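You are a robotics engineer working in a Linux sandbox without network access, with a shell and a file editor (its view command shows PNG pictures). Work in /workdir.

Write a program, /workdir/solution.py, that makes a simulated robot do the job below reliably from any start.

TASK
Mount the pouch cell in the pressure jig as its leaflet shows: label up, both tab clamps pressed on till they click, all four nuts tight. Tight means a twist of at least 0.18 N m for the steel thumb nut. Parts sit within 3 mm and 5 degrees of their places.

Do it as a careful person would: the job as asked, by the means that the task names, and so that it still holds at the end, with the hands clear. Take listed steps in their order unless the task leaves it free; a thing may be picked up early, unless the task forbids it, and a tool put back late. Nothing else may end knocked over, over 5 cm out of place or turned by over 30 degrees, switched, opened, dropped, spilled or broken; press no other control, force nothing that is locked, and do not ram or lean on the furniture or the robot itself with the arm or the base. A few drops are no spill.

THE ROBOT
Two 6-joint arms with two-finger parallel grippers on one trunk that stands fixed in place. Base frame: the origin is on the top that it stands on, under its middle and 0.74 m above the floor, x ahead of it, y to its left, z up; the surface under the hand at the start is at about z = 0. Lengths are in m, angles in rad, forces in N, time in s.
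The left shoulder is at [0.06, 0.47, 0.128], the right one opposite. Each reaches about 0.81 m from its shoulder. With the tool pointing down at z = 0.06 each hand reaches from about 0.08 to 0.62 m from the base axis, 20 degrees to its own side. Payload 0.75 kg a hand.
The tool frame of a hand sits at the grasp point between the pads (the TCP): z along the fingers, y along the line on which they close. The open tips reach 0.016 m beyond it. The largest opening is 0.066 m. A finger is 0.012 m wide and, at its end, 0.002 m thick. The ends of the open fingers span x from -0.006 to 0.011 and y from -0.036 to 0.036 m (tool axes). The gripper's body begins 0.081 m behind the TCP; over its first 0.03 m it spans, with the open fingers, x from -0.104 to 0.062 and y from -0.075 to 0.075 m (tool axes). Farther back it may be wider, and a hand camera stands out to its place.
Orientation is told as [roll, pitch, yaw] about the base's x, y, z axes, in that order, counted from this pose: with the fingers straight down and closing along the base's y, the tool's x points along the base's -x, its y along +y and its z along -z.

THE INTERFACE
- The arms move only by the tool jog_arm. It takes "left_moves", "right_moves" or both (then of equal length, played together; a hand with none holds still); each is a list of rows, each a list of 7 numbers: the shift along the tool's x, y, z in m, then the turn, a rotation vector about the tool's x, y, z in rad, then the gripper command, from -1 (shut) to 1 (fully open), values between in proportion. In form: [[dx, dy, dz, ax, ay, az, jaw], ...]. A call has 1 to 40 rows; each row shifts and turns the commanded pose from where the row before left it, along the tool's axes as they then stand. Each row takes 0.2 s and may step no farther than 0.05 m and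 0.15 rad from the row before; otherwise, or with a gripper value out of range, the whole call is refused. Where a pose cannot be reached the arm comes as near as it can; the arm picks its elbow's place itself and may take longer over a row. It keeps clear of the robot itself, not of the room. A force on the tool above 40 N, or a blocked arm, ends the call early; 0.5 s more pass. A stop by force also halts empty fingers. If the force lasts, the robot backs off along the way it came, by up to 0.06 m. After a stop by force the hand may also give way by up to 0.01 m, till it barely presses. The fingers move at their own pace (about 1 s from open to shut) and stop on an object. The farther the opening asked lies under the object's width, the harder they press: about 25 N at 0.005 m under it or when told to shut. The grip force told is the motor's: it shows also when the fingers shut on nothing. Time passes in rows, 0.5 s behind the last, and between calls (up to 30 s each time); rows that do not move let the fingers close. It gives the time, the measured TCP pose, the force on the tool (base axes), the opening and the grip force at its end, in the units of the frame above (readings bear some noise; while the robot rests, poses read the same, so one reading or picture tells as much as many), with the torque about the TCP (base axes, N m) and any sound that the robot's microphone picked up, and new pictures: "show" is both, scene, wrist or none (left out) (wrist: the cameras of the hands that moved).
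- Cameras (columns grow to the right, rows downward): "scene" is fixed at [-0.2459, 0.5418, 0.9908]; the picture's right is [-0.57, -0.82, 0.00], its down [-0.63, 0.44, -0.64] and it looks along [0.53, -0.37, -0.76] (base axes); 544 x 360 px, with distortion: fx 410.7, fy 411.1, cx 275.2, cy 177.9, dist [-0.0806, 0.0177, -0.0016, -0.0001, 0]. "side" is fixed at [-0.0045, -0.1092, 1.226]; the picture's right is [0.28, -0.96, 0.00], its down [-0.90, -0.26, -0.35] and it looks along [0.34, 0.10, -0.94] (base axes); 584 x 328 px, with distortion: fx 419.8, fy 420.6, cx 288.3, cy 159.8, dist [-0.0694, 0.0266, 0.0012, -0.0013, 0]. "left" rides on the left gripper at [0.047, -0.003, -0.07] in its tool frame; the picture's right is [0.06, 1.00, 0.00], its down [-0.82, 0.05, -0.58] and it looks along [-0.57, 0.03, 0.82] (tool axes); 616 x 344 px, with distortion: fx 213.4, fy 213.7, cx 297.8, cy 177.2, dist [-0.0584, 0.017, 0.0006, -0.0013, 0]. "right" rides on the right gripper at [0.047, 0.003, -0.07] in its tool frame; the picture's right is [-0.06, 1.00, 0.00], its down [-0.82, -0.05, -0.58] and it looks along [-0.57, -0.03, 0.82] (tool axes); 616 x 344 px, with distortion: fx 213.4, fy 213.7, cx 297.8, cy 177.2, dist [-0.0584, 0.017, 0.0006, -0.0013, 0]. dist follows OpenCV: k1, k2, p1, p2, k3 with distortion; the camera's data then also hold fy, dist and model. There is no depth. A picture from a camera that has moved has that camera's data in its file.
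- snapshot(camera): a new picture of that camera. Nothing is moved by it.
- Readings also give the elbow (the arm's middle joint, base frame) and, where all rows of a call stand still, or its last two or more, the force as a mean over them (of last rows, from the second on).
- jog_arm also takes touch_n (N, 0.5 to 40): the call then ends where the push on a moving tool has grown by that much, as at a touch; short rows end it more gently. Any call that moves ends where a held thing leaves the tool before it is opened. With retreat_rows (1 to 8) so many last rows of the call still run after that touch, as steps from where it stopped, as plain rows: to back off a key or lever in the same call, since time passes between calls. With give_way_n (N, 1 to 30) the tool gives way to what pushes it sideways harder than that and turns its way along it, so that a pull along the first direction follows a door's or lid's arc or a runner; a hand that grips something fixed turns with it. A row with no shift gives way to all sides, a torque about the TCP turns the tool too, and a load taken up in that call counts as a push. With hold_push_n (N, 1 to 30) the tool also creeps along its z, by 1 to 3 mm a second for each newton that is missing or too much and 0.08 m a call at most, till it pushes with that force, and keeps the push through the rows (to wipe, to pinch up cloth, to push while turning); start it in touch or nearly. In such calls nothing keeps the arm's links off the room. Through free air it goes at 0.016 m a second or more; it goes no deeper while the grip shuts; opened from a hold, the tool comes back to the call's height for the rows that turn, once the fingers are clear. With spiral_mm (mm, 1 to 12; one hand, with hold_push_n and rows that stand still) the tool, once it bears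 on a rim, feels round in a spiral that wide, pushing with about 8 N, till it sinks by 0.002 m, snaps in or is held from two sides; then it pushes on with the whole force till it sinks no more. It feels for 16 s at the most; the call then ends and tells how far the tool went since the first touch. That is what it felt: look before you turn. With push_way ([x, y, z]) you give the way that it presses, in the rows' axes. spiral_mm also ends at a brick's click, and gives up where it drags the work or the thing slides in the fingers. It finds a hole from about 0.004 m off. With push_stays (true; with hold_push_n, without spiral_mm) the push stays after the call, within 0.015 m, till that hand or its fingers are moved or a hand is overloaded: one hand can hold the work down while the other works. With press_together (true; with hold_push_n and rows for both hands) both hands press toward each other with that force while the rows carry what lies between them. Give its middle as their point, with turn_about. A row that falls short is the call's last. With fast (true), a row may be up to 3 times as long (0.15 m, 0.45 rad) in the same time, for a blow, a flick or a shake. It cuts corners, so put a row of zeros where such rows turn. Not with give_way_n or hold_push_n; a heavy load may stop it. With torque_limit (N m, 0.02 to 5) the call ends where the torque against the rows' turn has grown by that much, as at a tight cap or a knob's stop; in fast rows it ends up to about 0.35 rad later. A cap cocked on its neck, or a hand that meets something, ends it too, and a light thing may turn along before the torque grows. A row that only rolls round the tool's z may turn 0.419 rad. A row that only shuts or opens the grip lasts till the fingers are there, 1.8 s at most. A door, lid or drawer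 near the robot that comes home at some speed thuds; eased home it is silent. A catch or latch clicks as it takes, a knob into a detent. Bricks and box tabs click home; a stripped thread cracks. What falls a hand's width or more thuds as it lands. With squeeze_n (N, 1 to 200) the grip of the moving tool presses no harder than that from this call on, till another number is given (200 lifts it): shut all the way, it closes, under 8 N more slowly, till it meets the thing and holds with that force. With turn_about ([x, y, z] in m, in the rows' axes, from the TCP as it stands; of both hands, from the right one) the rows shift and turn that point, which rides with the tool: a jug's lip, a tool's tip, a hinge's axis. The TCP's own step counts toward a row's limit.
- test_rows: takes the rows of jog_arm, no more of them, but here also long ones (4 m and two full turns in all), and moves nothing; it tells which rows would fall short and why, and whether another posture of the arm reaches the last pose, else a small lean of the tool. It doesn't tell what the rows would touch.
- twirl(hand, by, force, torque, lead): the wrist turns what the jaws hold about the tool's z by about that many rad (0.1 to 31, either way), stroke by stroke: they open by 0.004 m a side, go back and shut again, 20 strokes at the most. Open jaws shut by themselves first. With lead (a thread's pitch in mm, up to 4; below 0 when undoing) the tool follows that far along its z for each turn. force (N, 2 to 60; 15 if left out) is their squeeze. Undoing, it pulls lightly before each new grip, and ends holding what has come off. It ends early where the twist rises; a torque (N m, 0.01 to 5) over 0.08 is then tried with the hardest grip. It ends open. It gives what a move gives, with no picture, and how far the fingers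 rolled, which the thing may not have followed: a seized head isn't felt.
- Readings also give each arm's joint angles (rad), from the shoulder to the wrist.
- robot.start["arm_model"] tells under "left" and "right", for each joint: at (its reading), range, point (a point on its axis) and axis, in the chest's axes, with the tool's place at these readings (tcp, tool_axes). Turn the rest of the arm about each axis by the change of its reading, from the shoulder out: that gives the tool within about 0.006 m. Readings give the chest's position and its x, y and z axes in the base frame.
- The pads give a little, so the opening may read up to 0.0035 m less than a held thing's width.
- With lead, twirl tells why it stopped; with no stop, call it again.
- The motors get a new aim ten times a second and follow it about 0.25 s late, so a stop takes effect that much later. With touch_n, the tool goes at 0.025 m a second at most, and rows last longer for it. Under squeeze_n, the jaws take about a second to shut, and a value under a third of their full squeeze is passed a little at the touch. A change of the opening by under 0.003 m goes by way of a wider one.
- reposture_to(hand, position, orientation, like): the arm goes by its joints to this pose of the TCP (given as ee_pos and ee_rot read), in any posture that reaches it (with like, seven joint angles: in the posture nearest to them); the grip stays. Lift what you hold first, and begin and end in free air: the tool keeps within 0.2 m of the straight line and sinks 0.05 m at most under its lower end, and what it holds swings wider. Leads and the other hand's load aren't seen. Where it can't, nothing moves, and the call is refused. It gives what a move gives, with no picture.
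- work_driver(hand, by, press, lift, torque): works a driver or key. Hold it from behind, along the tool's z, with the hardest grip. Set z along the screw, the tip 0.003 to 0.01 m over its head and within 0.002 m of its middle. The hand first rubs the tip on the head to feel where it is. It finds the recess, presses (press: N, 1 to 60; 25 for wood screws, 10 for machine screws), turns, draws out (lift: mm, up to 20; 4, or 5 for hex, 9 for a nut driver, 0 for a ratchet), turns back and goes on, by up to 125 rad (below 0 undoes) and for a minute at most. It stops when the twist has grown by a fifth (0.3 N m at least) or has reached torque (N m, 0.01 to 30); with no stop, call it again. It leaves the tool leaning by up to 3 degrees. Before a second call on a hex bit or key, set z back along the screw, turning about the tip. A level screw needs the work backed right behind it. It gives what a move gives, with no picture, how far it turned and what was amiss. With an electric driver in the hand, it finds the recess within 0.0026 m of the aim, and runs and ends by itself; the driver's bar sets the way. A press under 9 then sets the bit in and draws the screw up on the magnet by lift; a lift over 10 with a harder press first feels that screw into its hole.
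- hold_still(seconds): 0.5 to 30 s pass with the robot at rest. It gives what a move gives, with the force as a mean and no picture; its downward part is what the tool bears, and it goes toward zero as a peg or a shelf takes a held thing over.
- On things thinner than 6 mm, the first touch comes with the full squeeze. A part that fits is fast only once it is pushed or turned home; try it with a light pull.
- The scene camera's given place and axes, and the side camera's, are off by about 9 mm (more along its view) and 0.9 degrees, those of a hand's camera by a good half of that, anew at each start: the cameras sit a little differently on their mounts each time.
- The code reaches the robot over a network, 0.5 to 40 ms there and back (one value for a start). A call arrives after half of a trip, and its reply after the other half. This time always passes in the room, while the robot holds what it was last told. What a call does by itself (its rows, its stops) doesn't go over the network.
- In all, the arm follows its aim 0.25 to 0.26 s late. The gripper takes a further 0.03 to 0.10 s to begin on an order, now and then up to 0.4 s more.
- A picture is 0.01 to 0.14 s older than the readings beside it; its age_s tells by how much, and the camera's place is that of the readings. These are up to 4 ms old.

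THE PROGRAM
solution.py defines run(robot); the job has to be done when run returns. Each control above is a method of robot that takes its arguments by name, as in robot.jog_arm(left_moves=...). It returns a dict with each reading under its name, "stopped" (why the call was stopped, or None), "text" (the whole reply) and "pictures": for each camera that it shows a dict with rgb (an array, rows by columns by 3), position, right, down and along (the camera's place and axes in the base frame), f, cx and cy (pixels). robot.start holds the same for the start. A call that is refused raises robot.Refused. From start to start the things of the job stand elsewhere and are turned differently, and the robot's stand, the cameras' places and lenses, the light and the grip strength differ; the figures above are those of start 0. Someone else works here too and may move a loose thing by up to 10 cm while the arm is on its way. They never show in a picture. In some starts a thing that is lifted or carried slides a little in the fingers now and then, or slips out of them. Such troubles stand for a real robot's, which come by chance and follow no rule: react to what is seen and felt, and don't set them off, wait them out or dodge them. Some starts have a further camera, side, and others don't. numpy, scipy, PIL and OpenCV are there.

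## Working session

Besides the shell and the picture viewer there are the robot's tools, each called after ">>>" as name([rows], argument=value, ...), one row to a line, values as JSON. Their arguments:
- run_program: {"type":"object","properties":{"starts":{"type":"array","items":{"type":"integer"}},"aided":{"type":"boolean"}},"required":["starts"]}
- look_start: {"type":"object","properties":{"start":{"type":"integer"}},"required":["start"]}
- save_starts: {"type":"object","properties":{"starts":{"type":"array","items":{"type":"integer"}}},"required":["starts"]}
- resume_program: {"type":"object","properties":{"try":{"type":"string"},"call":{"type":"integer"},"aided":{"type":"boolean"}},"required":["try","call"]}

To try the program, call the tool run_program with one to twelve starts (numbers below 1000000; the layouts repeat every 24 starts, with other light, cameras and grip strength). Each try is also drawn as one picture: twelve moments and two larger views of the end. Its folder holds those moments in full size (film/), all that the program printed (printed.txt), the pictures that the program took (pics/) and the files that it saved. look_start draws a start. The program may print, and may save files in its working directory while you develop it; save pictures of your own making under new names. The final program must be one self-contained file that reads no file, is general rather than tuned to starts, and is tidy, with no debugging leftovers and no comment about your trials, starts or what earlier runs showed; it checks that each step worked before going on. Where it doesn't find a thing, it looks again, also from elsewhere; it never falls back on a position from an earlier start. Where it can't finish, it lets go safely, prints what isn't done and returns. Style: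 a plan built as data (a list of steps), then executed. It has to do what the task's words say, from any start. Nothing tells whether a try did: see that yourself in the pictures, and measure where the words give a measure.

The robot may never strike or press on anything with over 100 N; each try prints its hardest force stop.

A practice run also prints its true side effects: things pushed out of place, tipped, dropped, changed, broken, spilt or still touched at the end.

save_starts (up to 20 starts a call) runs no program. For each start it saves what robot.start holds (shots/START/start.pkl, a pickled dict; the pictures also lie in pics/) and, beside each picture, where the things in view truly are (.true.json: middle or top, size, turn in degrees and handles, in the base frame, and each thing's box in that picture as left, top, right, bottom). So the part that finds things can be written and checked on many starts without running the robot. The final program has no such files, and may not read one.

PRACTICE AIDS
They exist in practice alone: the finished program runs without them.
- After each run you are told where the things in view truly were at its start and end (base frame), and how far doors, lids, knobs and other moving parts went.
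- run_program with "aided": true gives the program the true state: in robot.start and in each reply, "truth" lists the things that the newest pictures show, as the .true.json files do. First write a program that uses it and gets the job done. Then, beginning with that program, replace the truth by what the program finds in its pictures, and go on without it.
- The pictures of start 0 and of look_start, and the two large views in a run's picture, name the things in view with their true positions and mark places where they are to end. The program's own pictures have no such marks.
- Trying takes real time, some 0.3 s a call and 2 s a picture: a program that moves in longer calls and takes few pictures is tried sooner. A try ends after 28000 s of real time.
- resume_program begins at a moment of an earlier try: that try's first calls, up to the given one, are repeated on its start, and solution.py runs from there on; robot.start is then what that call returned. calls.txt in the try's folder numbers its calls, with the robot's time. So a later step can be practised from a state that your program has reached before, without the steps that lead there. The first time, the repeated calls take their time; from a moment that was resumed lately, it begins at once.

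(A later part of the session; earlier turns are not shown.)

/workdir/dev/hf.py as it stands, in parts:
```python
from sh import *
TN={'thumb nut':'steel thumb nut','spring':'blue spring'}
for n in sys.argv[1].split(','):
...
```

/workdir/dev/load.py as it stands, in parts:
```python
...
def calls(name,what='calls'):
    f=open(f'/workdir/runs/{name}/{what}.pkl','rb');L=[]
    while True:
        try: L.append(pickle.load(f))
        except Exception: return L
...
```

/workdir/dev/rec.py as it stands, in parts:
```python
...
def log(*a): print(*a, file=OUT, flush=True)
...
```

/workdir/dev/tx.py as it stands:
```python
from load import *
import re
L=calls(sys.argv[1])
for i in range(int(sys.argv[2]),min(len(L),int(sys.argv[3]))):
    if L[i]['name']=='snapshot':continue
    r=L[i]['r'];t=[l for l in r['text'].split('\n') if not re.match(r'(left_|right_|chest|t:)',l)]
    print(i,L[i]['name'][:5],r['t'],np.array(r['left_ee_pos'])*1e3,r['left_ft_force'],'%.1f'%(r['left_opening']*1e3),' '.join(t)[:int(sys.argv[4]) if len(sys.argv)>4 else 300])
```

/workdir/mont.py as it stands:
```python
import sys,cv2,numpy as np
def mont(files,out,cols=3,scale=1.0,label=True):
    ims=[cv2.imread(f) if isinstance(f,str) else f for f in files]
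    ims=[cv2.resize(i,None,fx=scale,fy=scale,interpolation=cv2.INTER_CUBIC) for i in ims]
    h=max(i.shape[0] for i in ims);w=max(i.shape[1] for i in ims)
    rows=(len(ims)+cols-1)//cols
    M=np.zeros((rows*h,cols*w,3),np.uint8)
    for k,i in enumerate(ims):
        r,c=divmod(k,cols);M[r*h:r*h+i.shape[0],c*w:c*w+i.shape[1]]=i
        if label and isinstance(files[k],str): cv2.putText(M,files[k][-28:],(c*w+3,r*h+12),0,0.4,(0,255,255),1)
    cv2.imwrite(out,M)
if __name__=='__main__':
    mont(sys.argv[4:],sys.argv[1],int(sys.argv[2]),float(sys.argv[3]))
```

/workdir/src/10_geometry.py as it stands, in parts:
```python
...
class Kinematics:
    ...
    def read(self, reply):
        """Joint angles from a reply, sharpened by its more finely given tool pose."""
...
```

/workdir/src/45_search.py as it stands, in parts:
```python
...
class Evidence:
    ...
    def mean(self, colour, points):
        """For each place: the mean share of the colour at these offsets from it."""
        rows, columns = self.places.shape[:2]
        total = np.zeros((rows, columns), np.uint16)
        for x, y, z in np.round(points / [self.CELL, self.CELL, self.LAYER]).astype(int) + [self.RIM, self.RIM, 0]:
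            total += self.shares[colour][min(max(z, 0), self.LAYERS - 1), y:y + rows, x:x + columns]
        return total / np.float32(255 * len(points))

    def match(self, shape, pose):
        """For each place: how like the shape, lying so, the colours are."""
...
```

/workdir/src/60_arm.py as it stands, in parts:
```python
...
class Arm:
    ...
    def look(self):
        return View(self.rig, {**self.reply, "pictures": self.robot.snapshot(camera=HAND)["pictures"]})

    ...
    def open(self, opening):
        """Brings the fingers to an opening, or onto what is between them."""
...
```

```bash
cd /workdir && cat dev/sh.py dev/load.py; python dev/sh.py 031_start71 112-131 150
```

```text
from load import *
# sh.py run [tag substring | from-to calls] [size] [full]
KN={k.name:k for k in KINDS+[MAT]}
def dbg(n):
    D=pickle.load(open(glob.glob(f'runs/{n}/state*.pkl')[0],'rb'));D['SH']=calls(n,'shown');st=pickle.load(open(f'runs/{n}/calls.pkl','rb'))['r'];rig=Rig(st);rig.adopt(D['errors']);rig.stand=D['stand'];rig.gains=D['gains'];S=[]
    for c,tag,rgb,q,op,B in D['SH']:
        v=View.__new__(View);v.rig,v.q,v.opening,v.rgb=rig,q,op,cv2.imdecode(rgb,1);v.place();v.call=c;v.tag=tag;v.items=[(KN[a].shape,P) for a,P in B];v.names=[a for a,P in B];S.append(v)
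    return rig,S,D
if __name__=='__main__':
    ims=[];size=int(sys.argv[3]) if len(sys.argv)>3 else 150;full=len(sys.argv)>4
    for n in sys.argv[1].split(','):
      rig,S,D=dbg(n);a=sys.argv[2] if len(sys.argv)>2 else ''
      for v in S:
        if (int(a.split('-')[0])<=v.call<=int(a.split('-')[1]) if '-' in a else a in v.tag):
            im=draw(v,v.items,1,False) if full else draw(v,v.items,3,size=size);cv2.putText(im,str(v.call),(2,12),0,.4,(0,255,255));ims.append(im)
    mont(ims,'v/a.png',2 if full else 1500//size)
import glob,pickle,sys,time,os
sys.path.insert(0,'/workdir')
for _f in sorted(glob.glob('/workdir/src/*.py')):
    exec(compile(open(_f).read(),_f,'exec'),globals())
from mont import mont
np.set_printoptions(precision=1,suppress=True,linewidth=190)
def load(name):
    L=pickle.load(open(f'/workdir/runs/{name}/log.pkl','rb'))
    rig=Rig(L[0]['r']); V=[]
    for l in L:
        if 'left' in l['r']['pictures']:
            v=View(rig,l['r']); v.tag=l['tag']; v.truth=l['r'].get('truth'); V.append(v)
    return rig,V,L
def loadc(name,which=1):
    rig,V,L=load(name); rig.adopt(pickle.load(open(f'/workdir/v/cal_{name}.pkl','rb'))[which]); return rig,V,L
def tpose(t): return frame(t['centre'],about(2,t['yaw']*DEG))
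def slab(v,pose,half,ppm,grid=10):
    """picture of the pose's xy plane; half=(hx,hy) mm"""
    w,h=int(2*half[0]*ppm),int(2*half[1]*ppm)
    A=np.array([[MM/ppm,0,-half[0]*MM],[0,-MM/ppm,half[1]*MM],[0,0,0],[0,0,1]])
    Hh=v.projection@pose@A
    im=cv2.warpPerspective(v.rgb[:,:,::-1],Hh,(w,h),flags=cv2.INTER_CUBIC|cv2.WARP_INVERSE_MAP)
    m=cv2.warpPerspective(v.open_pixels(),Hh,(w,h),flags=cv2.WARP_INVERSE_MAP)>0
    return im,m
def gridon(im,half,ppm,grid=10):
    im=np.ascontiguousarray(im.astype(np.uint8));o=im.copy()
    for a in range(-200,201,grid):
        x=int(round((a+half[0])*ppm));y=int(round((half[1]-a)*ppm))
        cv2.line(o,(x,0),(x,9999),(0,255,0),1);cv2.line(o,(0,y),(9999,y),(0,255,0),1)
    im=cv2.addWeighted(im,.75,o,.25,0)
    for a in range(-200,201,grid):
        x=int(round((a+half[0])*ppm));y=int(round((half[1]-a)*ppm))
        cv2.putText(im,str(a),(x,10),0,.35,(0,255,255));cv2.putText(im,str(a),(0,y),0,.35,(0,255,255))
    return im
def medslab(V,pose,half,ppm):
    S=[slab(v,pose,half,ppm) for v in V]
    return gridon(sum(i*m[...,None].astype(float) for i,m in S)/np.maximum(sum(m[...,None].astype(float) for i,m in S),1),half,ppm)
def draw(v,items,scale=3,crop=True,blockers=(),size=None):
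    im=cv2.resize(v.rgb[:,:,::-1],None,fx=scale,fy=scale,interpolation=cv2.INTER_CUBIC);allp=[]
    for sh,P in items:
        pts=carry(P,sh.outline(carry(inverse(P),v.camera[:3,3])))
        px,seen=in_sight(v,pts,[*items,*blockers]);allp+=list(px[seen])
        for u in px[seen]: cv2.circle(im,tuple(int(a) for a in np.round(((u+.5)*scale-.5)*16)),12,(0,255,0),-1,cv2.LINE_AA,4)
    if crop and allp:
        a=np.array(allp);c=(a.min(0)+a.max(0))/2;r=(a.max(0)-a.min(0)).max()/2+8
        im=cv2.getRectSubPix(im,(int(2*r*scale),)*2,tuple(c*scale))
    if size: im=cv2.resize(im,(size,size),interpolation=cv2.INTER_AREA)
    return im
def fitdims(make,dims,cases,fixed=(),rounds=(3,2,2,2,2),sd=2.):
    """cases: list of [pose,views]; joint fit of poses and dimensions"""
    keys=[k for k in dims if k not in fixed];dims=dict(dims);n=len(keys)
    for reach in rounds:
        mk=lambda d,v:make(**d,**({'w':v.opening/MM} if 'w' in make.__code__.co_varnames[:make.__code__.co_argcount] else {}))
        A=[];O=[];W=[];cache={}
        for ci,(P,views) in enumerate(cases):
            for v in views:
                key=round(v.opening,4) if 'w' in make.__code__.co_varnames[:make.__code__.co_argcount] else 0
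                if key not in cache: cache[key]=(mk(dims,v),[mk({**dims,k:dims[k]+1e-5},v) for k in keys])
                sh,sh2=cache[key]
                s,o,w,seen=find_edges(v,sh,P,[],reach);eye=carry(inverse(P),v.camera[:3,3])
                a=np.zeros((len(s),n+6*len(cases)));a[:,n+6*ci:n+6*ci+6]=s;o0=sh.outline(eye)
                for j,t in enumerate(sh2): a[:,j]=(((t.outline(eye)-o0)[seen]@P[:3,:3].T)*s[:,:3]).sum(1)/1e-5
                A.append(a);O.append(o);W.append(w)
        A,O,W=map(np.vstack,(A,O,W));x=np.zeros(A.shape[1]);pr=np.diag(np.r_[[sd**-2]*n,([1e4]*3+[100]*3)*len(cases)])
        for width in np.geomspace(reach/2,.5,10):
            sh_=W*np.exp(-.5*((O-(A@x)[:,None])/width)**2);t=sh_.sum(1)+1e-9;B=A.T*t/(t+.2)/(2*width)**2
            x=np.linalg.solve(B@A+pr,B@((sh_*O).sum(1)/t))
        for j,k in enumerate(keys): dims[k]+=x[j]
        for ci,c in enumerate(cases):
            d=x[n+6*ci:n+6*ci+6];c[0]=frame(c[0][:3,3]+d[:3],rot(d[3:])@c[0][:3,:3])
    e=np.sqrt(np.diag(np.linalg.inv(B@A+pr)))
    print(' '.join(f'{k}={dims[k]:.2f}({e[j]:.2f})' for j,k in enumerate(keys)))
    return dims
def calls(name,what='calls'):
    f=open(f'/workdir/runs/{name}/{what}.pkl','rb');L=[]
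    while True:
        try: L.append(pickle.load(f))
        except Exception: return L
def load(name):
    L=pickle.load(open(f'/workdir/runs/{name}/log.pkl','rb')) if name<'008' else calls(name)
    rig=Rig(L[0]['r']); V=[]
    for i,l in enumerate(L):
        if 'left' in l['r']['pictures']:
            v=View(rig,l['r']); v.tag=l['tag']; v.call=i; v.truth=l['r'].get('truth'); V.append(v)
    return rig,V,L
def loadc(name,which=1):
    rig,V,L=load(name);f=f'/workdir/v/cal_{name}.pkl'
    if not os.path.exists(f):
        rig.calibrate([v for v in V if v.tag=='survey']);pickle.dump((rig.errors,rig.errors),open(f,'wb'))
    rig.adopt(pickle.load(open(f,'rb'))[which]); return rig,V,L

def loadc(name,which=1):
    rig,V,L=load(name);f=f'/workdir/v/cal_{name}.pkl';S=[v for v in V if v.tag=='survey'];rig.balance(S)
    if not os.path.exists(f):
        calibrate(rig,S,match_features(S));pickle.dump((rig.errors,rig.errors),open(f,'wb'))
    rig.adopt(pickle.load(open(f,'rb'))[which]);[v.place() for v in V]; return rig,V,L
```

View /workdir/v/a.png

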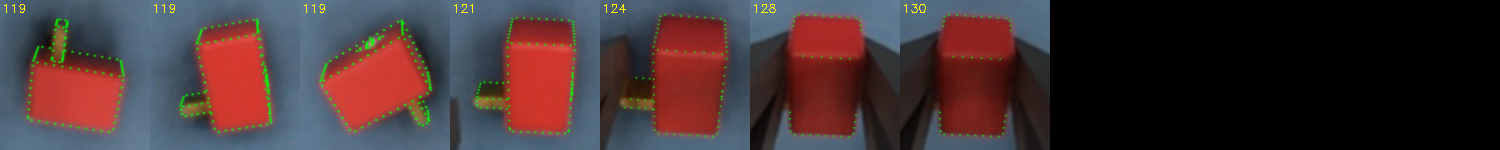

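```bash
cd /workdir && ./lg 031_start63 'black clamp' | head -30 | cut -c1-150; python dev/tx.py 031_start63 196 204 400; python - <<'EOF'
import sys;sys.path.insert(0,'dev')
from load import *
L=calls('031_start63')
for i in range(196,204): print(i,L[i]['r']['left_joint angles'],L[i]['r']['left_ee_rot'],L[i]['r']['left_elbow'],L[i]['r']['left_torque'])
EOF
```

```text
== press on the black clamp [163] 249.8 21:59
 inspect black tab clamp [ 295.5 -110.6   12.3] moved [ 1.  -1.6  1. ] lean 19 score 0.22
 plan None (8.8, 43)
  confirm [-1.1  1.8 -0. ] 0.09
TROUBLE press on the black clamp the black tab clamp is no longer where it was [171] ['clip_on', 'bring', 'fetch', 'take', 'confirm']
  jig [ 0.3 -0.   0. ] [-0.   0.  -0.2] 0.40 0.40 0.40
 inspect black tab clamp [ 295.2 -109.2   13.5] moved [ 0.9 -0.4  1.2] lean 23 score 0.32
 plan None (9.4, 45)
  confirm [-0.6  0.8  0. ] 0.56
  confirm [-0.3 -1.6  0. ] 0.43
   settle 3 [-1.3  1.5  1.4] bias [ -3.7   1.4 -10. ]
  closed 25.6 21.2N
  hold [-0.2  1.6 -2.4] [  2.  -21.1  -1.8] 0.48/0.36 n20 open 25.6 [199]
   STOP [200] stopped in row 20 (left hand): the force on the tool passed its limit at 41 N (the readings are from after the stop); the commanded pose
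TROUBLE press on the black clamp the arm did not get through: stopped in row 20 (left hand): the force on the tool passed its limit at 41 N (the readi
   STOP [203] stopped in row 10 (left hand): the force on the tool passed its limit at 40 N (the readings are from after the stop); the commanded pose
TROUBLE get clear the arm did not get through: stopped in row 10 (left hand): the force on the tool passed its limit at 40 N (the readings are from af
   STOP [206] stopped in row 6 (left hand): the force on the tool passed its limit at 40 N (the readings are from after the stop); the commanded pose 
TROUBLE get clear the arm did not get through: stopped in row 6 (left hand): the force on the tool passed its limit at 40 N (the readings are from aft
   STOP [209] stopped in row 6 (left hand): the force on the tool passed its limit at 40 N (the readings are from after the stop); the commanded pose 
TROUBLE get clear the arm did not get through: stopped in row 6 (left hand): the force on the tool passed its limit at 40 N (the readings are from aft
196 jog_a 310.9 [300.7 -96.6  15.4] [-4.9, 7.0, 5.3] 32.7 left joints allow a turn about the tool's z of: [4.014, -1.92]
197 jog_a 312.1 [301.2 -95.4  13.8] [-0.7, 1.4, 2.4] 25.6 left joints allow a turn about the tool's z of: [4.014, -1.92]
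198 jog_a 314.2 [299.5 -91.8  38.7] [1.3, -1.2, -1.3] 25.6 left joints allow a turn about the tool's z of: [4.014, -1.92]
200 jog_a 319.0 [160.7 102.7  94.9] [-1.4, 2.7, -1.7] 25.6 left joints allow a turn about the tool's z of: [3.491, -2.443] stops so far: 1, the hardest at 41 N stopped in row 20 (left hand): the force on the tool passed its limit at 41 N (the readings are from after the stop); the commanded pose is now the measured one
201 jog_a 321.3 [158.4  99.3 159.9] [-1.1, 1.2, -2.9] 25.6 left joints allow a turn about the tool's z of: [3.665, -2.269] stops so far: 1, the hardest at 41 N
202 repos 322.1 [158.6  99.8 158.7] [1.0, -0.5, 3.4] 25.6 stops so far: 1, the hardest at 41 N
203 jog_a 324.9 [129.7 234.1  66.3] [-4.4, 2.8, -1.5] 25.2 left joints allow a turn about the tool's z of: [3.142, -2.793] stops so far: 2, the hardest at 41 N stopped in row 10 (left hand): the force on the tool passed its limit at 40 N (the readings are from after the stop); the commanded pose is now the measured one
196 [0.951, 0.984, 0.0, 0.867, 0.791, 1.218, 0.997] [-0.443, 0.628, 0.159] [0.225, 0.24, 0.2427] [-0.1, 0.04, 0.12]
197 [0.951, 0.984, 0.0, 0.867, 0.78, 1.218, 0.991] [-0.444, 0.616, 0.152] [0.225, 0.24, 0.2427] [0.07, -0.12, 0.02]
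198 [0.953, 0.941, 0.0, 0.862, 0.754, 1.262, 1.037] [-0.422, 0.613, 0.16] [0.221, 0.2444, 0.252] [0.16, 0.21, -0.18]
199 [0.953, 0.941, 0.0, 0.862, 0.754, 1.262, 1.037] [-0.422, 0.613, 0.16] [0.221, 0.2444, 0.252] [0.16, 0.21, -0.18]
200 [0.942, 0.131, 0.0, 2.065, 0.881, 1.059, 0.55] [-0.496, 0.578, -0.044] [0.1197, 0.3929, 0.4163] [-0.09, -0.26, 0.21]
201 [0.956, 0.03, 0.0, 1.946, 0.796, 1.197, 0.728] [-0.496, 0.565, -0.059] [0.1005, 0.4152, 0.4269] [-0.13, -0.15, 0.22]
202 [0.956, 0.031, 0.0, 1.946, 0.794, 1.199, 0.728] [-0.492, 0.566, -0.06] [0.1009, 0.4121, 0.426] [-0.1, 0.12, 0.05]
203 [0.707, -0.131, 0.0, 2.525, 0.873, 1.07, 0.237] [-0.503, 0.574, -0.056] [0.0733, 0.4543, 0.4332] [-0.05, -0.24, 0.26]
```

View /workdir/runs/031_start63/film.png

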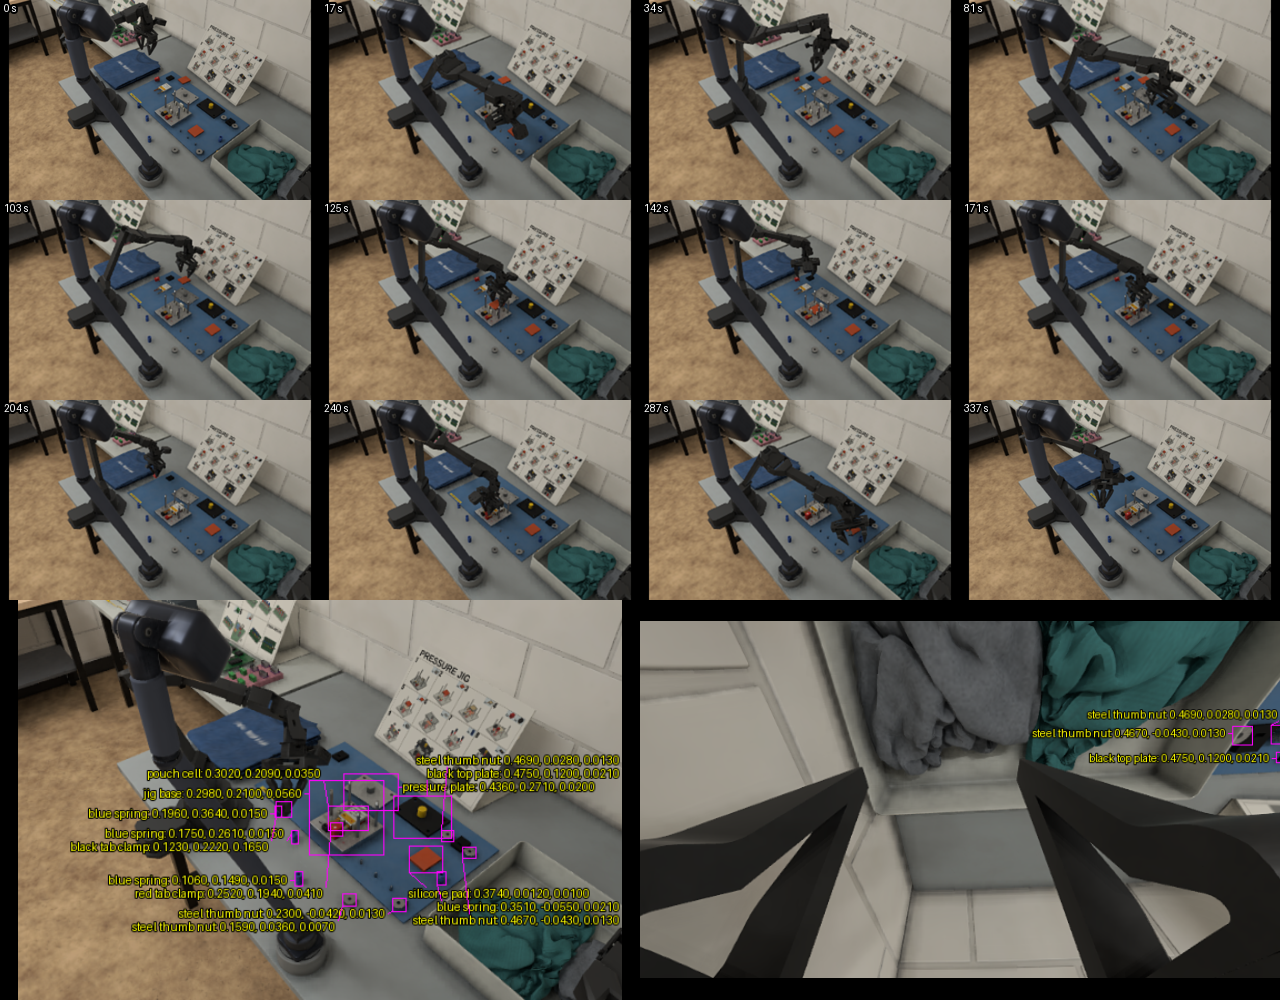

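```bash
cd /workdir && python dev/sh.py 031_start63 163-200 150 && cp v/a.png v/b.png && python dev/sh.py 031_start52 117-150 150 && python -c "
import cv2,numpy as np
cv2.imwrite('v/a.png',np.vstack([cv2.imread('v/b.png'),cv2.imread('v/a.png')]))"
```

```text
(no output)
```

View /workdir/v/a.png

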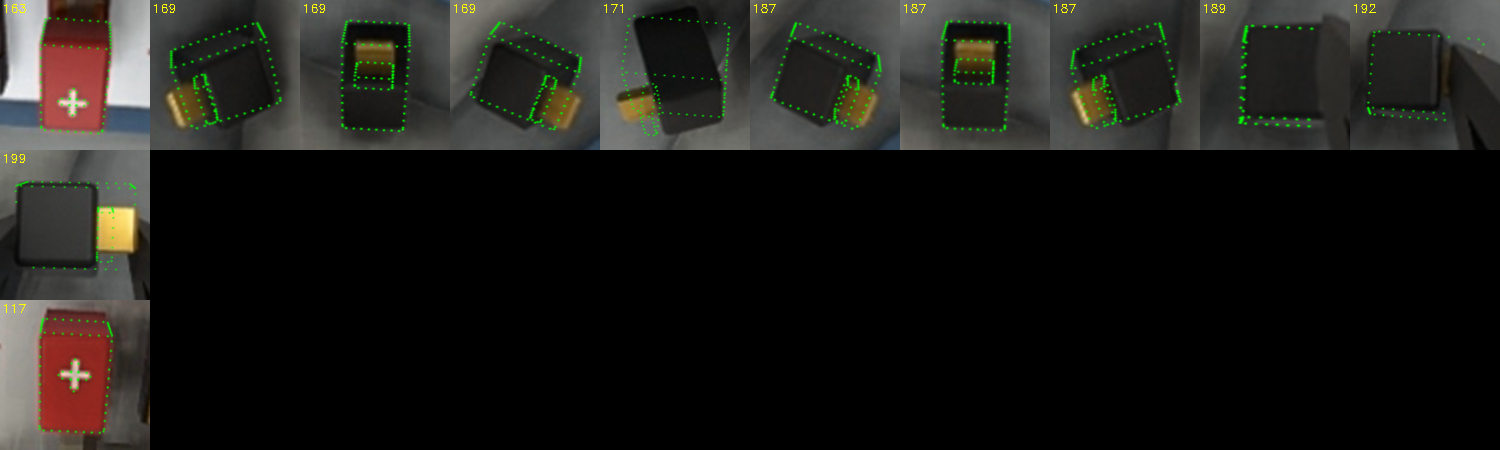

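```bash
cd /workdir && for s in 54 56 57 59 69 70; do echo "## $s"; grep -v '  jig' runs/031_start$s/log.txt | grep -B3 -A3 "HEARD.*pop" | cut -c1-150; done; grep -c HEARD runs/031_start5[459]/log.txt; grep 'HEARD\|^==' runs/031_start59/log.txt | cut -c1-60 | tr '\n' ' '
```

```text
## 54
   back [ 0.6 -0.9  0.6]
   nut [ 0.1 -0.   0.2] z 76.9 0.68 [607] [(323, 123, 105, -142.0), (270, 173, 56, -90.0)]
   grip 25.2 32.4N [ 2.2 -0.2 10.3] [1.7, -1.5, -0.6]
   HEARD ['pop'] [609]
   turn 5.48 of 5.5 lim 0.12 False z 76.8 T 0.040 op 25.2 [2.4 0.3 8.8] [0.2, -0.5, 0.0]
   back [-0.2 -0.2 -0.3]
   nut [ 0.  -0.  -0.1] z 75.6 0.67 [611] [(323, 123, 104, -97.0), (270, 173, 56, -90.0)]
## 56
   back [ 0.1 -0.4 -0.5]
   nut [ 0.1  0.2 -0.2] z 73.5 0.66 [684] [(246, 247, 103, 127.0), (195, 198, 53, -4.0)]
   grip 25.0 21.3N [ 2.5 -0.3  9.4] [2.5, -1.7, 0.3]
   HEARD ['pop'] [686]
   turn 5.49 of 5.5 lim 0.12 False z 73.5 T 0.050 op 25.0 [2.5 0.2 8.4] [0.9, -0.2, -0.2]
   back [-0.2 -1.   0.1]
   nut [ 0.   0.1 -0. ] z 72.4 0.65 [688] [(246, 247, 102, 172.0), (195, 198, 53, -4.0)]
## 57
   back [0.9 0.1 0.2]
   nut [ 0.3 -0.1 -0. ] z 75.2 0.66 [624] [(350, 162, 104, 46.0), (297, 211, 56, -89.0)]
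   grip 24.9 32.0N [ 2.3 -0.3 10.2] [0.7, -1.3, -0.5]
   HEARD ['pop'] [626]
   turn 5.48 of 5.5 lim 0.12 False z 75.2 T 0.050 op 24.9 [ 2.6 -0.1  9.3] [4.8, -5.7, 0.0]
   back [ 0.8  0.4 -0.3]
   nut [ 0.1 -0.2 -0.3] z 73.8 0.70 [628] [(350, 162, 103, 92.0), (297, 211, 56, -89.0)]
## 59
   back [-0.9  0.7  0.2]
   nut [ 0.2  0.1 -0.1] z 77.8 0.65 [637] [(238, 239, 106, -8.0), (295, 195, 56, 96.0)]
   grip 24.9 32.1N [ 3.8  0.2 10.1] [0.6, 0.0, 0.7]
   HEARD ['pop'] [639]
   turn 5.49 of 5.5 lim 0.12 False z 77.9 T 0.030 op 24.9 [3.4 0.1 8.9] [-0.7, -1.4, 2.0]
   back [ 0.7 -0.1  0.4]
   nut [ 0.  -0.1 -0.1] z 76.7 0.67 [641] [(238, 239, 105, 37.0), (295, 195, 56, 96.0)]
## 69
   back [-0.6 -0.2  0.4]
   nut [ 0.1  0.1 -0. ] z 75.2 0.71 [615] [(257, 244, 105, 126.0), (200, 202, 53, -12.0)]
   grip 25.0 32.1N [ 3.3 -0.1 10.3] [0.5, -0.4, 0.8]
   HEARD ['pop'] [617]
   turn 5.48 of 5.5 lim 0.12 False z 75.2 T 0.020 op 25.0 [3.3 0.1 9.1] [0.0, -0.3, 0.6]
   back [0.2 0.4 0.3]
   nut [-0.   0.1 -0.2] z 73.9 0.70 [619] [(257, 244, 104, 171.0), (200, 202, 53, -12.0)]
## 70
   back [ 0.5 -1.4 -0.2]
   nut [ 0.4  0.4 -0.3] z 74.3 0.62 [659] [(149, 228, 98, 102.0), (209, 184, 54, 96.0)]
   grip 25.2 24.2N [1.3 0.5 9.7] [1.9, -4.8, 0.6]
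   HEARD ['pop'] [661]
   turn 5.48 of 5.5 lim 0.12 False z 74.4 T 0.100 op 25.2 [1.5 0.2 8.4] [1.7, -4.2, 0.2]
   back [-0.5  0.6 -0.5]
   nut [ 0.3  0.1 -0.3] z 73.1 0.64 [663] [(149, 228, 97, 148.0), (209, 184, 54, 96.0)]
runs/031_start54/log.txt:3
runs/031_start55/log.txt:2
runs/031_start59/log.txt:3
== look the table over [0] 0.0 21:49 == lay in the lower pad [37] 33.7 21:58 == lay in the cell, label up [66] 106.5 21:58 == press on the red clamp [94] 151.5 21:59    HEARD ['snap'] [123] == press on the black clamp [127] 198.2 22:00    HEARD ['snap'] [215] == lay in the upper pad [219] 329.3 22:03 == put on the pressure plate [269] 398.9 22:05 == put on spring 1 [298] 444.7 22:06 == put on spring 2 [386] 571.8 22:08 == put on spring 3 [414] 611.5 22:09 == put on spring 4 [466] 685.4 22:10 == put on the top plate [517] 759.9 22:12 == screw on nut 1 [545] 799.7 22:12 == screw on nut 2 [608] 940.1 22:15    HEARD ['pop'] [639] == screw on nut 3 [658] 1038.2 22:17 == screw on nut 4 [728] 1166.2 22:19 == tighten nut 1 [813] 1337.7 22:23 == tighten nut 2 [826] 1355.0 22:23 == tighten nut 3 [867] 1430.8 22:25 == tighten nut 4 [896] 1483.9 22:27 == go over nut 1 again [921] 1530.0 22:28 == go over nut 2 again [934] 1548.3 22:29 == go over nut 3 again [963] 1595.7 22:30 == go over nut 4 again [980] 1620.6 22:31 == ALL DONE [994] 1638.4 22:31 
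```

```bash
cd /workdir && cat > dev/tl.py <<'EOF'
from load import *
# tl.py run from to names: truth timeline (changes only)
L=calls(sys.argv[1]);last={}
for i in range(int(sys.argv[2]),min(len(L),int(sys.argv[3]))):
    if L[i]['name']!='snapshot':continue
    o=[]
    for t in L[i]['r'].get('truth') or []:
        if any(k in t['name'] for k in sys.argv[4].split(',')):
            v=(*[round(x*1e3) for x in t['centre']],round(t['yaw']));k=t['name']
            if v not in last.setdefault(k,[])[-(4 if 'spring' in k or 'nut' in k else 2 if 'pad' in k else 1):]: o.append('%s %s'%(k.replace('black ','b').replace('steel thumb ','').replace('blue ','')[:8],str(v).replace(' ','')));last[k].append(v)
    if o: print(i,L[i]['tag'][-12:],*o)
EOF
python dev/tl.py 031_start59 540 1000 jig,plate,clamp,spring; cat > dev/pv.py <<'EOF'
from load import *
# pv.py run calls... : raw pictures
L=calls(sys.argv[1]);ims=[]
for i in map(int,sys.argv[2:]):
    while L[i]['name']!='snapshot': i+=1
    im=np.ascontiguousarray(L[i]['r']['pictures']['left']['rgb'][:,:,::-1]);cv2.putText(im,str(i),(2,12),0,.5,(0,255,255));ims.append(im)
mont(ims,'v/a.png',2)
EOF
python dev/pv.py 031_start59 637 641; ls runs/031_start59/film
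```

```text
545 he top plate jig base (295,195,56,96) pressure (273,192,61,96) btop pla (273,193,101,-84) spring (308,146,71,90) spring (238,240,71,-119) spring (248,141,71,87) spring (298,246,71,-109) btab cla (343,184,41,96) red tab  (340,216,41,97)
575 rew on nut 1 jig base (296,195,56,96) pressure (274,192,61,96) spring (309,146,71,90) spring (249,141,71,87)
579 rew on nut 1 spring (238,240,71,-119)
583 rew on nut 1 jig base (295,195,56,96)
603 rew on nut 1 pressure (274,192,62,96) btop pla (273,192,102,-84) spring (309,146,70,90) spring (238,239,73,-119) spring (248,140,69,87) spring (298,245,74,-109)
610 rew on nut 2 pressure (273,192,62,96) spring (308,146,69,90) spring (238,239,75,-119) spring (298,245,75,-109)
612 rew on nut 2 spring (248,140,69,87)
633 rew on nut 2 btab cla (343,184,41,97) red tab  (339,216,41,97)
641 rew on nut 2 spring (238,239,74,-119) btab cla (343,184,41,96) red tab  (340,216,41,97)
645 rew on nut 2 btop pla (273,192,101,-84) spring (308,146,69,90) spring (238,239,73,-119) spring (298,245,74,-109) red tab  (339,216,42,98)
649 rew on nut 2 spring (248,140,69,87) spring (298,245,73,-109)
653 rew on nut 2 pressure (273,192,61,96) spring (308,146,69,90) spring (238,239,72,-119) btab cla (343,184,41,97) red tab  (339,215,42,98)
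660 rew on nut 3 jig base (296,195,56,96)
673 rew on nut 3 spring (249,140,69,87)
707 rew on nut 3 jig base (295,195,56,96) spring (297,245,73,-109) red tab  (339,216,42,98)
715 rew on nut 3 spring (248,140,69,87)
719 rew on nut 3 spring (308,146,69,90) spring (238,239,72,-119)
730 rew on nut 4 spring (248,140,69,88) spring (297,245,73,-109)
746 rew on nut 4 spring (249,140,69,88)
748 rew on nut 4 spring (308,146,69,90) spring (238,239,72,-119)
780 rew on nut 4 spring (248,140,69,88) spring (297,245,73,-109)
784 rew on nut 4 spring (248,140,69,87)
788 rew on nut 4 spring (308,146,69,90) spring (238,239,72,-119)
796 rew on nut 4 btab cla (343,184,41,96) red tab  (339,215,42,98)
815 ighten nut 1 btop pla (272,192,101,-84)
823 ighten nut 1 spring (307,146,69,90) spring (238,240,72,-119) spring (248,140,69,87) spring (297,245,73,-109) btab cla (342,183,41,96)
851 ighten nut 2 pressure (273,192,61,95) spring (238,240,72,-120) spring (247,140,69,87) spring (297,245,72,-109)
855 ighten nut 2 btop pla (272,192,101,-85) spring (307,146,69,89) spring (298,245,72,-109)
859 ighten nut 2 spring (238,240,72,-120) spring (247,140,69,87) spring (298,245,72,-110)
864 ighten nut 2 btop pla (272,192,100,-85) spring (307,146,69,89)
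876 ighten nut 3 spring (298,245,72,-109)
880 ighten nut 3 spring (238,240,72,-120) spring (247,140,69,87)
884 ighten nut 3 spring (238,240,71,-120)
888 ighten nut 3 btop pla (272,192,101,-85) spring (307,146,70,89) spring (298,245,72,-109)
893 ighten nut 3 jig base (296,195,56,95) btop pla (273,192,100,-85) spring (307,145,70,89) spring (239,240,71,-120) spring (247,140,69,86) spring (299,245,72,-110) btab cla (343,183,41,95) red tab  (340,214,42,97)
909 ighten nut 4 jig base (295,195,56,95)
913 ighten nut 4 spring (307,145,69,89) spring (239,240,71,-121)
918 ighten nut 4 jig base (295,195,56,94) pressure (273,193,61,94) btop pla (272,192,100,-86) spring (306,146,69,88) spring (239,241,71,-121) spring (246,141,69,86) spring (299,245,72,-110) btab cla (342,182,41,95) red tab  (339,214,42,97)
931  nut 1 again jig base (294,195,56,94) pressure (272,193,61,94) btop pla (272,193,100,-86) spring (305,146,69,88) spring (239,242,71,-122) spring (245,142,69,85) spring (298,245,72,-111) btab cla (342,182,41,94) red tab  (339,214,42,96)
943  nut 2 again btab cla (341,182,41,94)
947  nut 2 again spring (238,242,71,-122)
951  nut 2 again spring (305,146,69,88)
960  nut 2 again jig base (295,196,56,94) pressure (272,194,61,93) spring (239,242,71,-122) spring (245,142,69,85) spring (299,246,72,-111) btab cla (342,183,41,94)
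972  nut 3 again spring (305,146,70,88) btab cla (342,182,41,94)
977  nut 3 again btab cla (342,183,41,94)
991  nut 4 again jig base (294,196,56,93) pressure (271,195,61,93) btop pla (271,195,100,-87) spring (303,147,70,87) spring (239,244,71,-123) spring (244,144,69,84) spring (299,247,72,-112) btab cla (341,183,41,93) red tab  (339,214,42,95)
00_0s.png
01_66s.png
02_119s.png
03_169s.png
04_271s.png
05_383s.png
06_589s.png
07_811s.png
08_1009s.png
09_1179s.png
10_1454s.png
11_1640s.png
```

```bash
cd /workdir && grep -l "HEARD.*pop" runs/02[5-9]*/log.txt runs/030*/log.txt; python dev/tl.py 031_start69 500 1000 jig,clamp,cell | cut -c1-170 | head -30; echo; python dev/tl.py 031_start54 500 1000 jig,clamp,cell | cut -c1-170 | head -14;  echo; python dev/tl.py 031_start55 440 1000 spring,clamp,cell | cut -c1-200 | head -14
```

```text
runs/025_start1/log.txt
501 rew on nut 1 jig base (201,203,53,-12) pouch ce (202,207,33,-12) btab cla (177,161,37,-13) red tab  (208,155,39,-12)
523 rew on nut 1 red tab  (208,154,39,-12)
531 rew on nut 1 jig base (200,203,53,-12)
543 rew on nut 1 pouch ce (202,206,33,-12)
547 rew on nut 1 pouch ce (202,207,33,-12) btab cla (176,161,37,-13)
554 rew on nut 2 pouch ce (202,206,33,-12)
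607 rew on nut 2 red tab  (207,154,39,-12)
611 rew on nut 2 jig base (200,202,53,-12)
619 rew on nut 2 red tab  (207,154,40,-11)
623 rew on nut 2 btab cla (176,161,37,-14) red tab  (207,154,40,-10)
655 rew on nut 3 btab cla (176,160,37,-14)
659 rew on nut 3 btab cla (176,161,37,-14)
663 rew on nut 3 pouch ce (201,206,33,-12) red tab  (206,154,40,-9)
675 rew on nut 3 pouch ce (201,206,32,-12)
682 rew on nut 4 red tab  (206,154,40,-8)
729 rew on nut 4 jig base (200,203,53,-12)
733 rew on nut 4 jig base (200,202,53,-12)
741 rew on nut 4 btab cla (176,160,37,-14) red tab  (206,154,40,-7)
760 ighten nut 1 btab cla (176,160,37,-13)
768 ighten nut 1 btab cla (176,160,37,-14)
780 ighten nut 2 jig base (199,202,53,-12) btab cla (175,160,37,-14)
792 ighten nut 2 btab cla (175,160,37,-13)
797 ighten nut 2 btab cla (175,160,37,-14)
813 ighten nut 3 red tab  (205,154,40,-8)
856  nut 2 again btab cla (175,161,37,-14)
906  nut 2 again jig base (192,206,53,-19) pouch ce (194,210,32,-19) btab cla (163,168,37,-21) red tab  (192,158,40,-15)
944  nut 2 again jig base (185,211,53,-27) pouch ce (187,214,32,-27) btab cla (151,177,37,-29) red tab  (178,163,40,-23)

502 he top plate jig base (271,173,56,-89) pouch ce (275,172,35,-89) btab cla (224,188,41,-89) red tab  (225,156,41,-89)
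575 rew on nut 2 jig base (270,173,56,-90) pouch ce (275,173,35,-90) btab cla (224,189,41,-90) red tab  (224,157,41,-90)
619 rew on nut 2 red tab  (224,158,41,-89)
677 rew on nut 4 red tab  (224,158,40,-89)
763 ighten nut 1 jig base (270,174,56,-91) pouch ce (274,173,35,-90) btab cla (224,191,41,-91) red tab  (224,159,41,-90)
779 ighten nut 2 red tab  (224,159,40,-90)
787 ighten nut 2 pouch ce (274,173,35,-91)
821 ighten nut 3 jig base (269,175,56,-92) pouch ce (274,174,35,-91) btab cla (224,192,41,-91) red tab  (223,161,40,-90)
851  nut 1 again jig base (271,176,56,-94) pouch ce (275,176,35,-93) btab cla (226,195,41,-93) red tab  (223,164,40,-92)
872  nut 2 again jig base (270,176,56,-94) btab cla (226,195,41,-94)
884  nut 3 again pouch ce (275,176,34,-93)
889  nut 3 again jig base (270,177,56,-94) pouch ce (274,176,34,-94) btab cla (225,196,41,-94) red tab  (223,165,40,-93)

441 he top plate pouch ce (301,209,35,-90) spring (290,260,71,0) spring (290,160,71,-69) spring (349,260,71,111) spring (350,160,71,-66) btab cla (251,226,41,-89) red tab  (251,194,41,-90)
470 he top plate spring (350,160,70,-66)
472 rew on nut 1 spring (290,260,71,0) spring (290,160,71,-69) spring (349,260,71,111)
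514 rew on nut 1 spring (350,160,71,-66)
529 rew on nut 2 spring (289,260,70,0) spring (290,161,73,-68) spring (350,260,70,111) spring (350,160,73,-66) red tab  (252,194,41,-90)
556 rew on nut 2 spring (290,160,73,-68)
560 rew on nut 2 spring (290,260,70,0)
564 rew on nut 2 spring (290,160,73,-69) spring (350,260,70,111) spring (350,160,73,-66)
572 rew on nut 2 spring (290,160,72,-69) spring (350,160,72,-66) btab cla (252,226,41,-89)
576 rew on nut 2 spring (290,260,70,0) spring (350,260,70,111) spring (350,160,71,-66)
583 rew on nut 3 spring (290,160,71,-69) btab cla (251,226,41,-89)
629 rew on nut 3 spring (289,160,71,-69) red tab  (251,194,41,-90)
633 rew on nut 3 spring (290,260,70,0) spring (350,260,70,111) spring (350,160,71,-66) red tab  (251,194,41,-91)
637 rew on nut 3 red tab  (251,194,41,-90)
```

View /workdir/v/a.png

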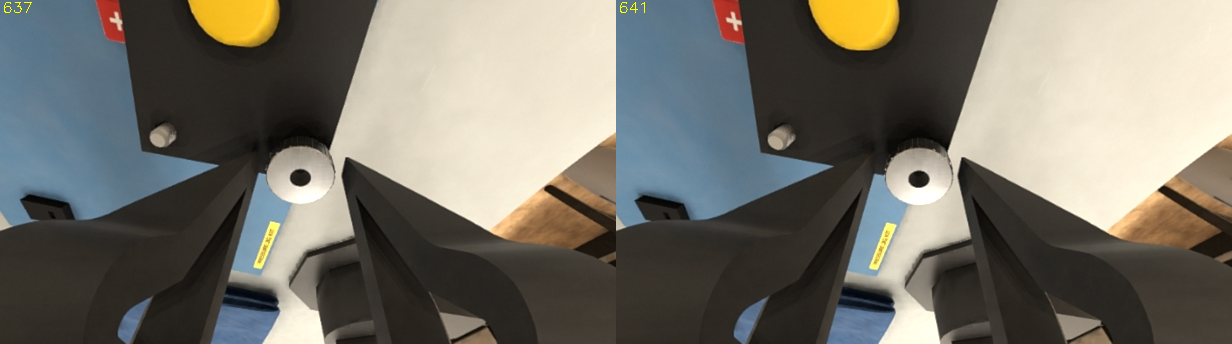

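```bash
cd /workdir && cat > dev/nz.py <<'EOF'
import re,sys,glob,numpy as np
for f in sorted(glob.glob('runs/%s*/log.txt'%sys.argv[1])):
    S=re.split(r'^== ',open(f).read(),flags=re.M);T={};out={}
    for s in S:
        m=re.match(r'.*nut (\d)',s.split('\n')[0])
        if not m: continue
        n=m.group(1);t=T.get(n,0);Z=[];V=[];last=0
        for l in s.split('\n'):
            if l.startswith('   turn'): last=float(l.split()[1]);t+=last
            if l.startswith('   on'): t+=float(l.split()[1])-last
            m=re.match(r'   nut .* z ([\d.]+) .*\[\((\d+), (\d+), (\d+),',l)
            if m and s.startswith('screw') and t>0: Z.append(int(m.group(4))+t*1.25/6.283);V.append(float(m.group(1))+t*1.25/6.283)
        T[n]=t
        if Z: out[n]='z0 true %.1f..%.1f first %.1f vis %.1f+-%.1f turns'%(max(Z[1:])-.5,min(Z[1:])+.5,Z[0],np.mean(V),np.std(V))
        if n in out: out[n]+=' %.1f'%t
    for n in out: print(f[5:16],n,out[n])
EOF
python dev/nz.py 031
```

```text
031_start54 1 z0 true 107.7..108.2 first 107.6 vis 79.8+-0.1 turns 41.7 42.2 42.9
031_start54 2 z0 true 107.5..108.1 first 107.5 vis 79.5+-0.1 turns 31.3 34.9 37.0
031_start54 3 z0 true 107.5..108.1 first 107.5 vis 80.1+-0.1 turns 32.1 34.4 35.5
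031_start54 4 z0 true 107.5..107.6 first 107.5 vis 79.3+-0.1 turns 41.0 42.1 42.7
031_start55 1 z0 true 107.6..108.1 first 107.5 vis 79.3+-0.1 turns 39.1 39.7 40.0
031_start55 2 z0 true 107.5..108.1 first 107.6 vis 79.2+-0.1 turns 30.8 33.9 35.7
031_start55 3 z0 true 107.5..108.1 first 107.5 vis 79.6+-0.1 turns 33.8 37.1 37.7
031_start55 4 z0 true 107.5..107.6 first 107.6 vis 78.7+-0.2 turns 37.1 37.9 38.3
031_start56 1 z0 true 102.3..102.4 first 102.6 vis 79.2+-0.1 turns 39.6 40.3 40.5
031_start56 2 z0 true 107.5..108.2 first 107.6 vis 78.5+-0.2 turns 34.4 36.9 38.3
031_start56 3 z0 true 107.5..108.2 first 108.6 vis 79.0+-0.1 turns 35.8 37.3 37.6
031_start56 4 z0 true 102.4..102.4 first 102.6 vis 79.2+-0.1 turns 42.0 42.9 43.2
031_start57 1 z0 true 107.7..108.1 first 107.5 vis 79.4+-0.1 turns 41.1
031_start57 2 z0 true 107.5..108.1 first 107.5 vis 78.9+-0.1 turns 33.8
031_start57 3 z0 true 107.5..108.2 first 107.6 vis 79.4+-0.0 turns 35.5
031_start59 1 z0 true 107.6..108.1 first 107.5 vis 79.5+-0.1 turns 42.7 43.0 43.6
031_start59 2 z0 true 107.3..107.7 first 107.5 vis 79.2+-0.4 turns 24.5 29.8 32.8
031_start59 3 z0 true 107.4..108.1 first 107.5 vis 79.2+-0.1 turns 26.3 29.6 30.6
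031_start59 4 z0 true 107.5..107.6 first 107.6 vis 79.6+-0.2 turns 42.4 44.8 44.9
031_start69 1 z0 true 102.6..103.2 first 102.6 vis 80.4+-0.2 turns 40.3 40.6 40.8
031_start69 2 z0 true 108.5..108.5 first 108.6 vis 79.0+-0.1 turns 33.3 36.6 39.1
031_start69 3 z0 true 108.3..108.4 first 108.6 vis 79.6+-0.1 turns 35.2 36.8
031_start69 4 z0 true 102.6..103.2 first 102.6 vis 80.5+-0.2 turns 39.9 40.6
031_start70 1 z0 true 106.6..107.1 first 106.6 vis 80.0+-0.1 turns 39.8
031_start70 2 z0 true 101.4..102.2 first 101.6 vis 78.3+-0.2 turns 29.7
031_start70 3 z0 true 106.3..106.4 first 106.6 vis 78.0+-0.3 turns 34.5
```

```bash
cd /workdir && ./lg 031_start53 'lower pad' | head -42 | grep -v 'confirm\|settle\|STOP' | cut -c1-130; echo; ./lg 031_start61 'lower pad' | head -44 | grep -v 'confirm\|settle\|STOP'| cut -c1-130; python dev/sh.py 031_start61 60-113 210
```

```text
== lay in the lower pad [37] 35.4 21:58
 inspect silicone pad [273.5 438.   10.7] moved [ 0.2  0.1 -0.1] lean 0 score 0.46
 plan 0.1 None
  closed 48.8 32.7N
  hold [-0.1  0.  -4.6] [2.4 0.  0.1] 0.60/0.60 n1 open 48.8 [52]
  hold [-0.  -0.2 -0.3] [ 0.   0.9 -0.2] 0.70/0.70 n1 open 48.8 [54]
  bare 0.31
  jig [ 0.1  0.1 -0. ] [-0. -0. -0.] 0.52 0.52 0.52
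TROUBLE lay in the lower pad the arm did not get through: stopped in row 14 (left hand): the held thing left the tool; the command
  jig [ 0.1 -0.1  0. ] [-0.  -0.  -0.1] 0.36 0.36 0.36
  jig [-0. -0.  0.] [-0.  -0.   0.1] 0.28 0.28 0.28
 VERIFY 1 [ 1.1 -0.3  0.6] [0.6 0.3 1.8] 0.15 [67]
  jig [0.1 0.  0. ] [-0. -0. -0.] 0.34 0.34 0.34
 VERIFY 3 [0.6 0.3 1.3] [-0.6 -3.8 -0.3] 0.12 [73]
 inspect silicone pad [321.8 206.6   9.7] moved [0. 0. 0.] lean 0 score 0.00
 inspect silicone pad [138.8 349.5   9.5] moved [ 0.2 -0.3  0.3] lean 0 score 0.39
 plan None (2.3, 10)
  closed 48.8 32.1N
  hold [-0.1 -0.1 -7.5] [-7.4 -0.6  0.2] 0.81/0.38 n20 open 48.8 [94]
  hold [ 0.1 -0.2 -0.5] [-1.4 -0.3 -0.2] 0.80/0.80 n1 open 48.8 [96]
 inspect silicone pad [159.6 270.1   4.4] moved [ 0.2  0.2 -0.4] lean 0 score 0.52
 plan 0.1 None
  closed 49.1 31.9N
  hold [-0.1 -0.2  0.1] [ 0.5 -0.2  0.2] 0.72/0.72 n1 open 49.1 [117]
  hold [-0.  -0.2  0. ] [ 0.4  0.3 -0.1] 0.69/0.69 n1 open 49.1 [119]
  bare 0.31
  jig [-0.4 -0.3 -0. ] [-0. -0.  0.] 0.38 0.38 0.38
  hold [-0.   0.1 -0.1] [-0.1 -0.1  0. ] 0.61/0.61 n1 open 49.1 [121]
   laid [0.  0.1 0.4] [-3.0, 2.8, -1.6]
  jig [0.3 0.2 0. ] [ 0. -0.  0.] 0.26 0.26 0.26
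 VERIFY 1 [-0.5 -0.7  4.7] [-2.2 -0.3  0.4] 0.53 [130]

== lay in the lower pad [37] 34.1 21:57
 inspect silicone pad [242.5 364.9  10.1] moved [-0.1  0.2 -0. ] lean 0 score 0.53
 plan 0.2 None
  closed 49.1 29.4N
  hold [ 0.   0.5 -0.3] [0.1 0.4 0.2] 0.57/0.57 n1 open 49.1 [52]
  hold [ 0.   0.1 -0.2] [-0.2 -0.3 -0.1] 0.66/0.66 n1 open 49.1 [54]
  bare 0.32
  jig [ 0.1 -0.  -0. ] [-0. -0. -0.] 0.52 0.52 0.52
  hold [-0.  -0.1  0.1] [-0.2 -0.1  0. ] 0.58/0.58 n1 open 49.1 [56]
   laid [ 1.1 -1.6  2.5] [0.2, -3.1, 5.3]
  jig [-0.4  0.   0. ] [0.  0.  0.2] 0.45 0.45 0.45
 VERIFY 1 [-0.3  0.3 -1.9] [-1.2  0.4 -0.3] 0.54 [64]
== lay in the cell, label up [64] 103.5 21:58
 inspect pouch cell [456.4 394.3  11.2] moved [-0.   0.1 -0. ] lean 1 score 0.53
 plan 1.0 None
  closed 49.1 29.7N
  hold [0.1 0.2 0.1] [ 0.2 -0.1 -0. ] 0.51/0.51 n20 open 49.1 [82]
  hold [ 0.4 -0.1 -0.1] [-0.5 -0.2 -0.2] 0.44/0.44 n20 open 49.1 [84]
  bare 0.32
  jig [ 0.4  0.3 -0. ] [-0.  -0.  -0.2] 0.40 0.40 0.40
  hold [-0.4  0.3 -0.4] [ 0.5 -1.5 -0.5] 0.43/0.43 n20 open 49.1 [86]
   laid [-0.3 -0.8  0.8] [2.1, -4.1, 0.9]
  jig [-0.  -0.4  0. ] [-0.  -0.  -0.1] 0.34 0.34 0.34
 VERIFY 1 [ 0.4 -0.  -3.7] [-0.5 -1.7  0.1] 0.48 [94]
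  jig [-0.2  0.2 -0. ] [ 0.  -0.   0.1] 0.33 0.33 0.33
 VERIFY 3 [ 0.1 -0.9 -1.8] [-2.1  3.1  0.2] 0.41 [100]
   pressed [ 0.  -0.5  0. ] [-1.3, 3.9, 6.2]
  jig [ 0.4  0.1 -0. ] [-0. -0. -0.] 0.40 0.40 0.40
 VERIFY 1 [ 0.9 -0.4 -3. ] [-0.2 -1.8  0. ] 0.46 [107]
  jig [-0.4 -0.1  0. ] [-0. -0. -0.] 0.32 0.32 0.32
 VERIFY 3 [ 0.5 -1.  -1.3] [-2.   2.8  0.3] 0.38 [113]
TROUBLE lay in the cell, label up the pouch cell does not lie flat between the guides [113] ['lay_in']
  jig [ 0.   0.1 -0. ] [-0. -0.  0.] 0.31 0.31 0.31
  jig [ 0.2 -0.1 -0. ] [0.  0.  0.2] 0.38 0.38 0.38
 VERIFY 1 [1.  0.5 0.4] [ 5.3 -1.1  0. ] 0.42 [125]
  jig [-0.1  0.1 -0. ] [-0. -0. -0.] 0.33 0.33 0.33
```

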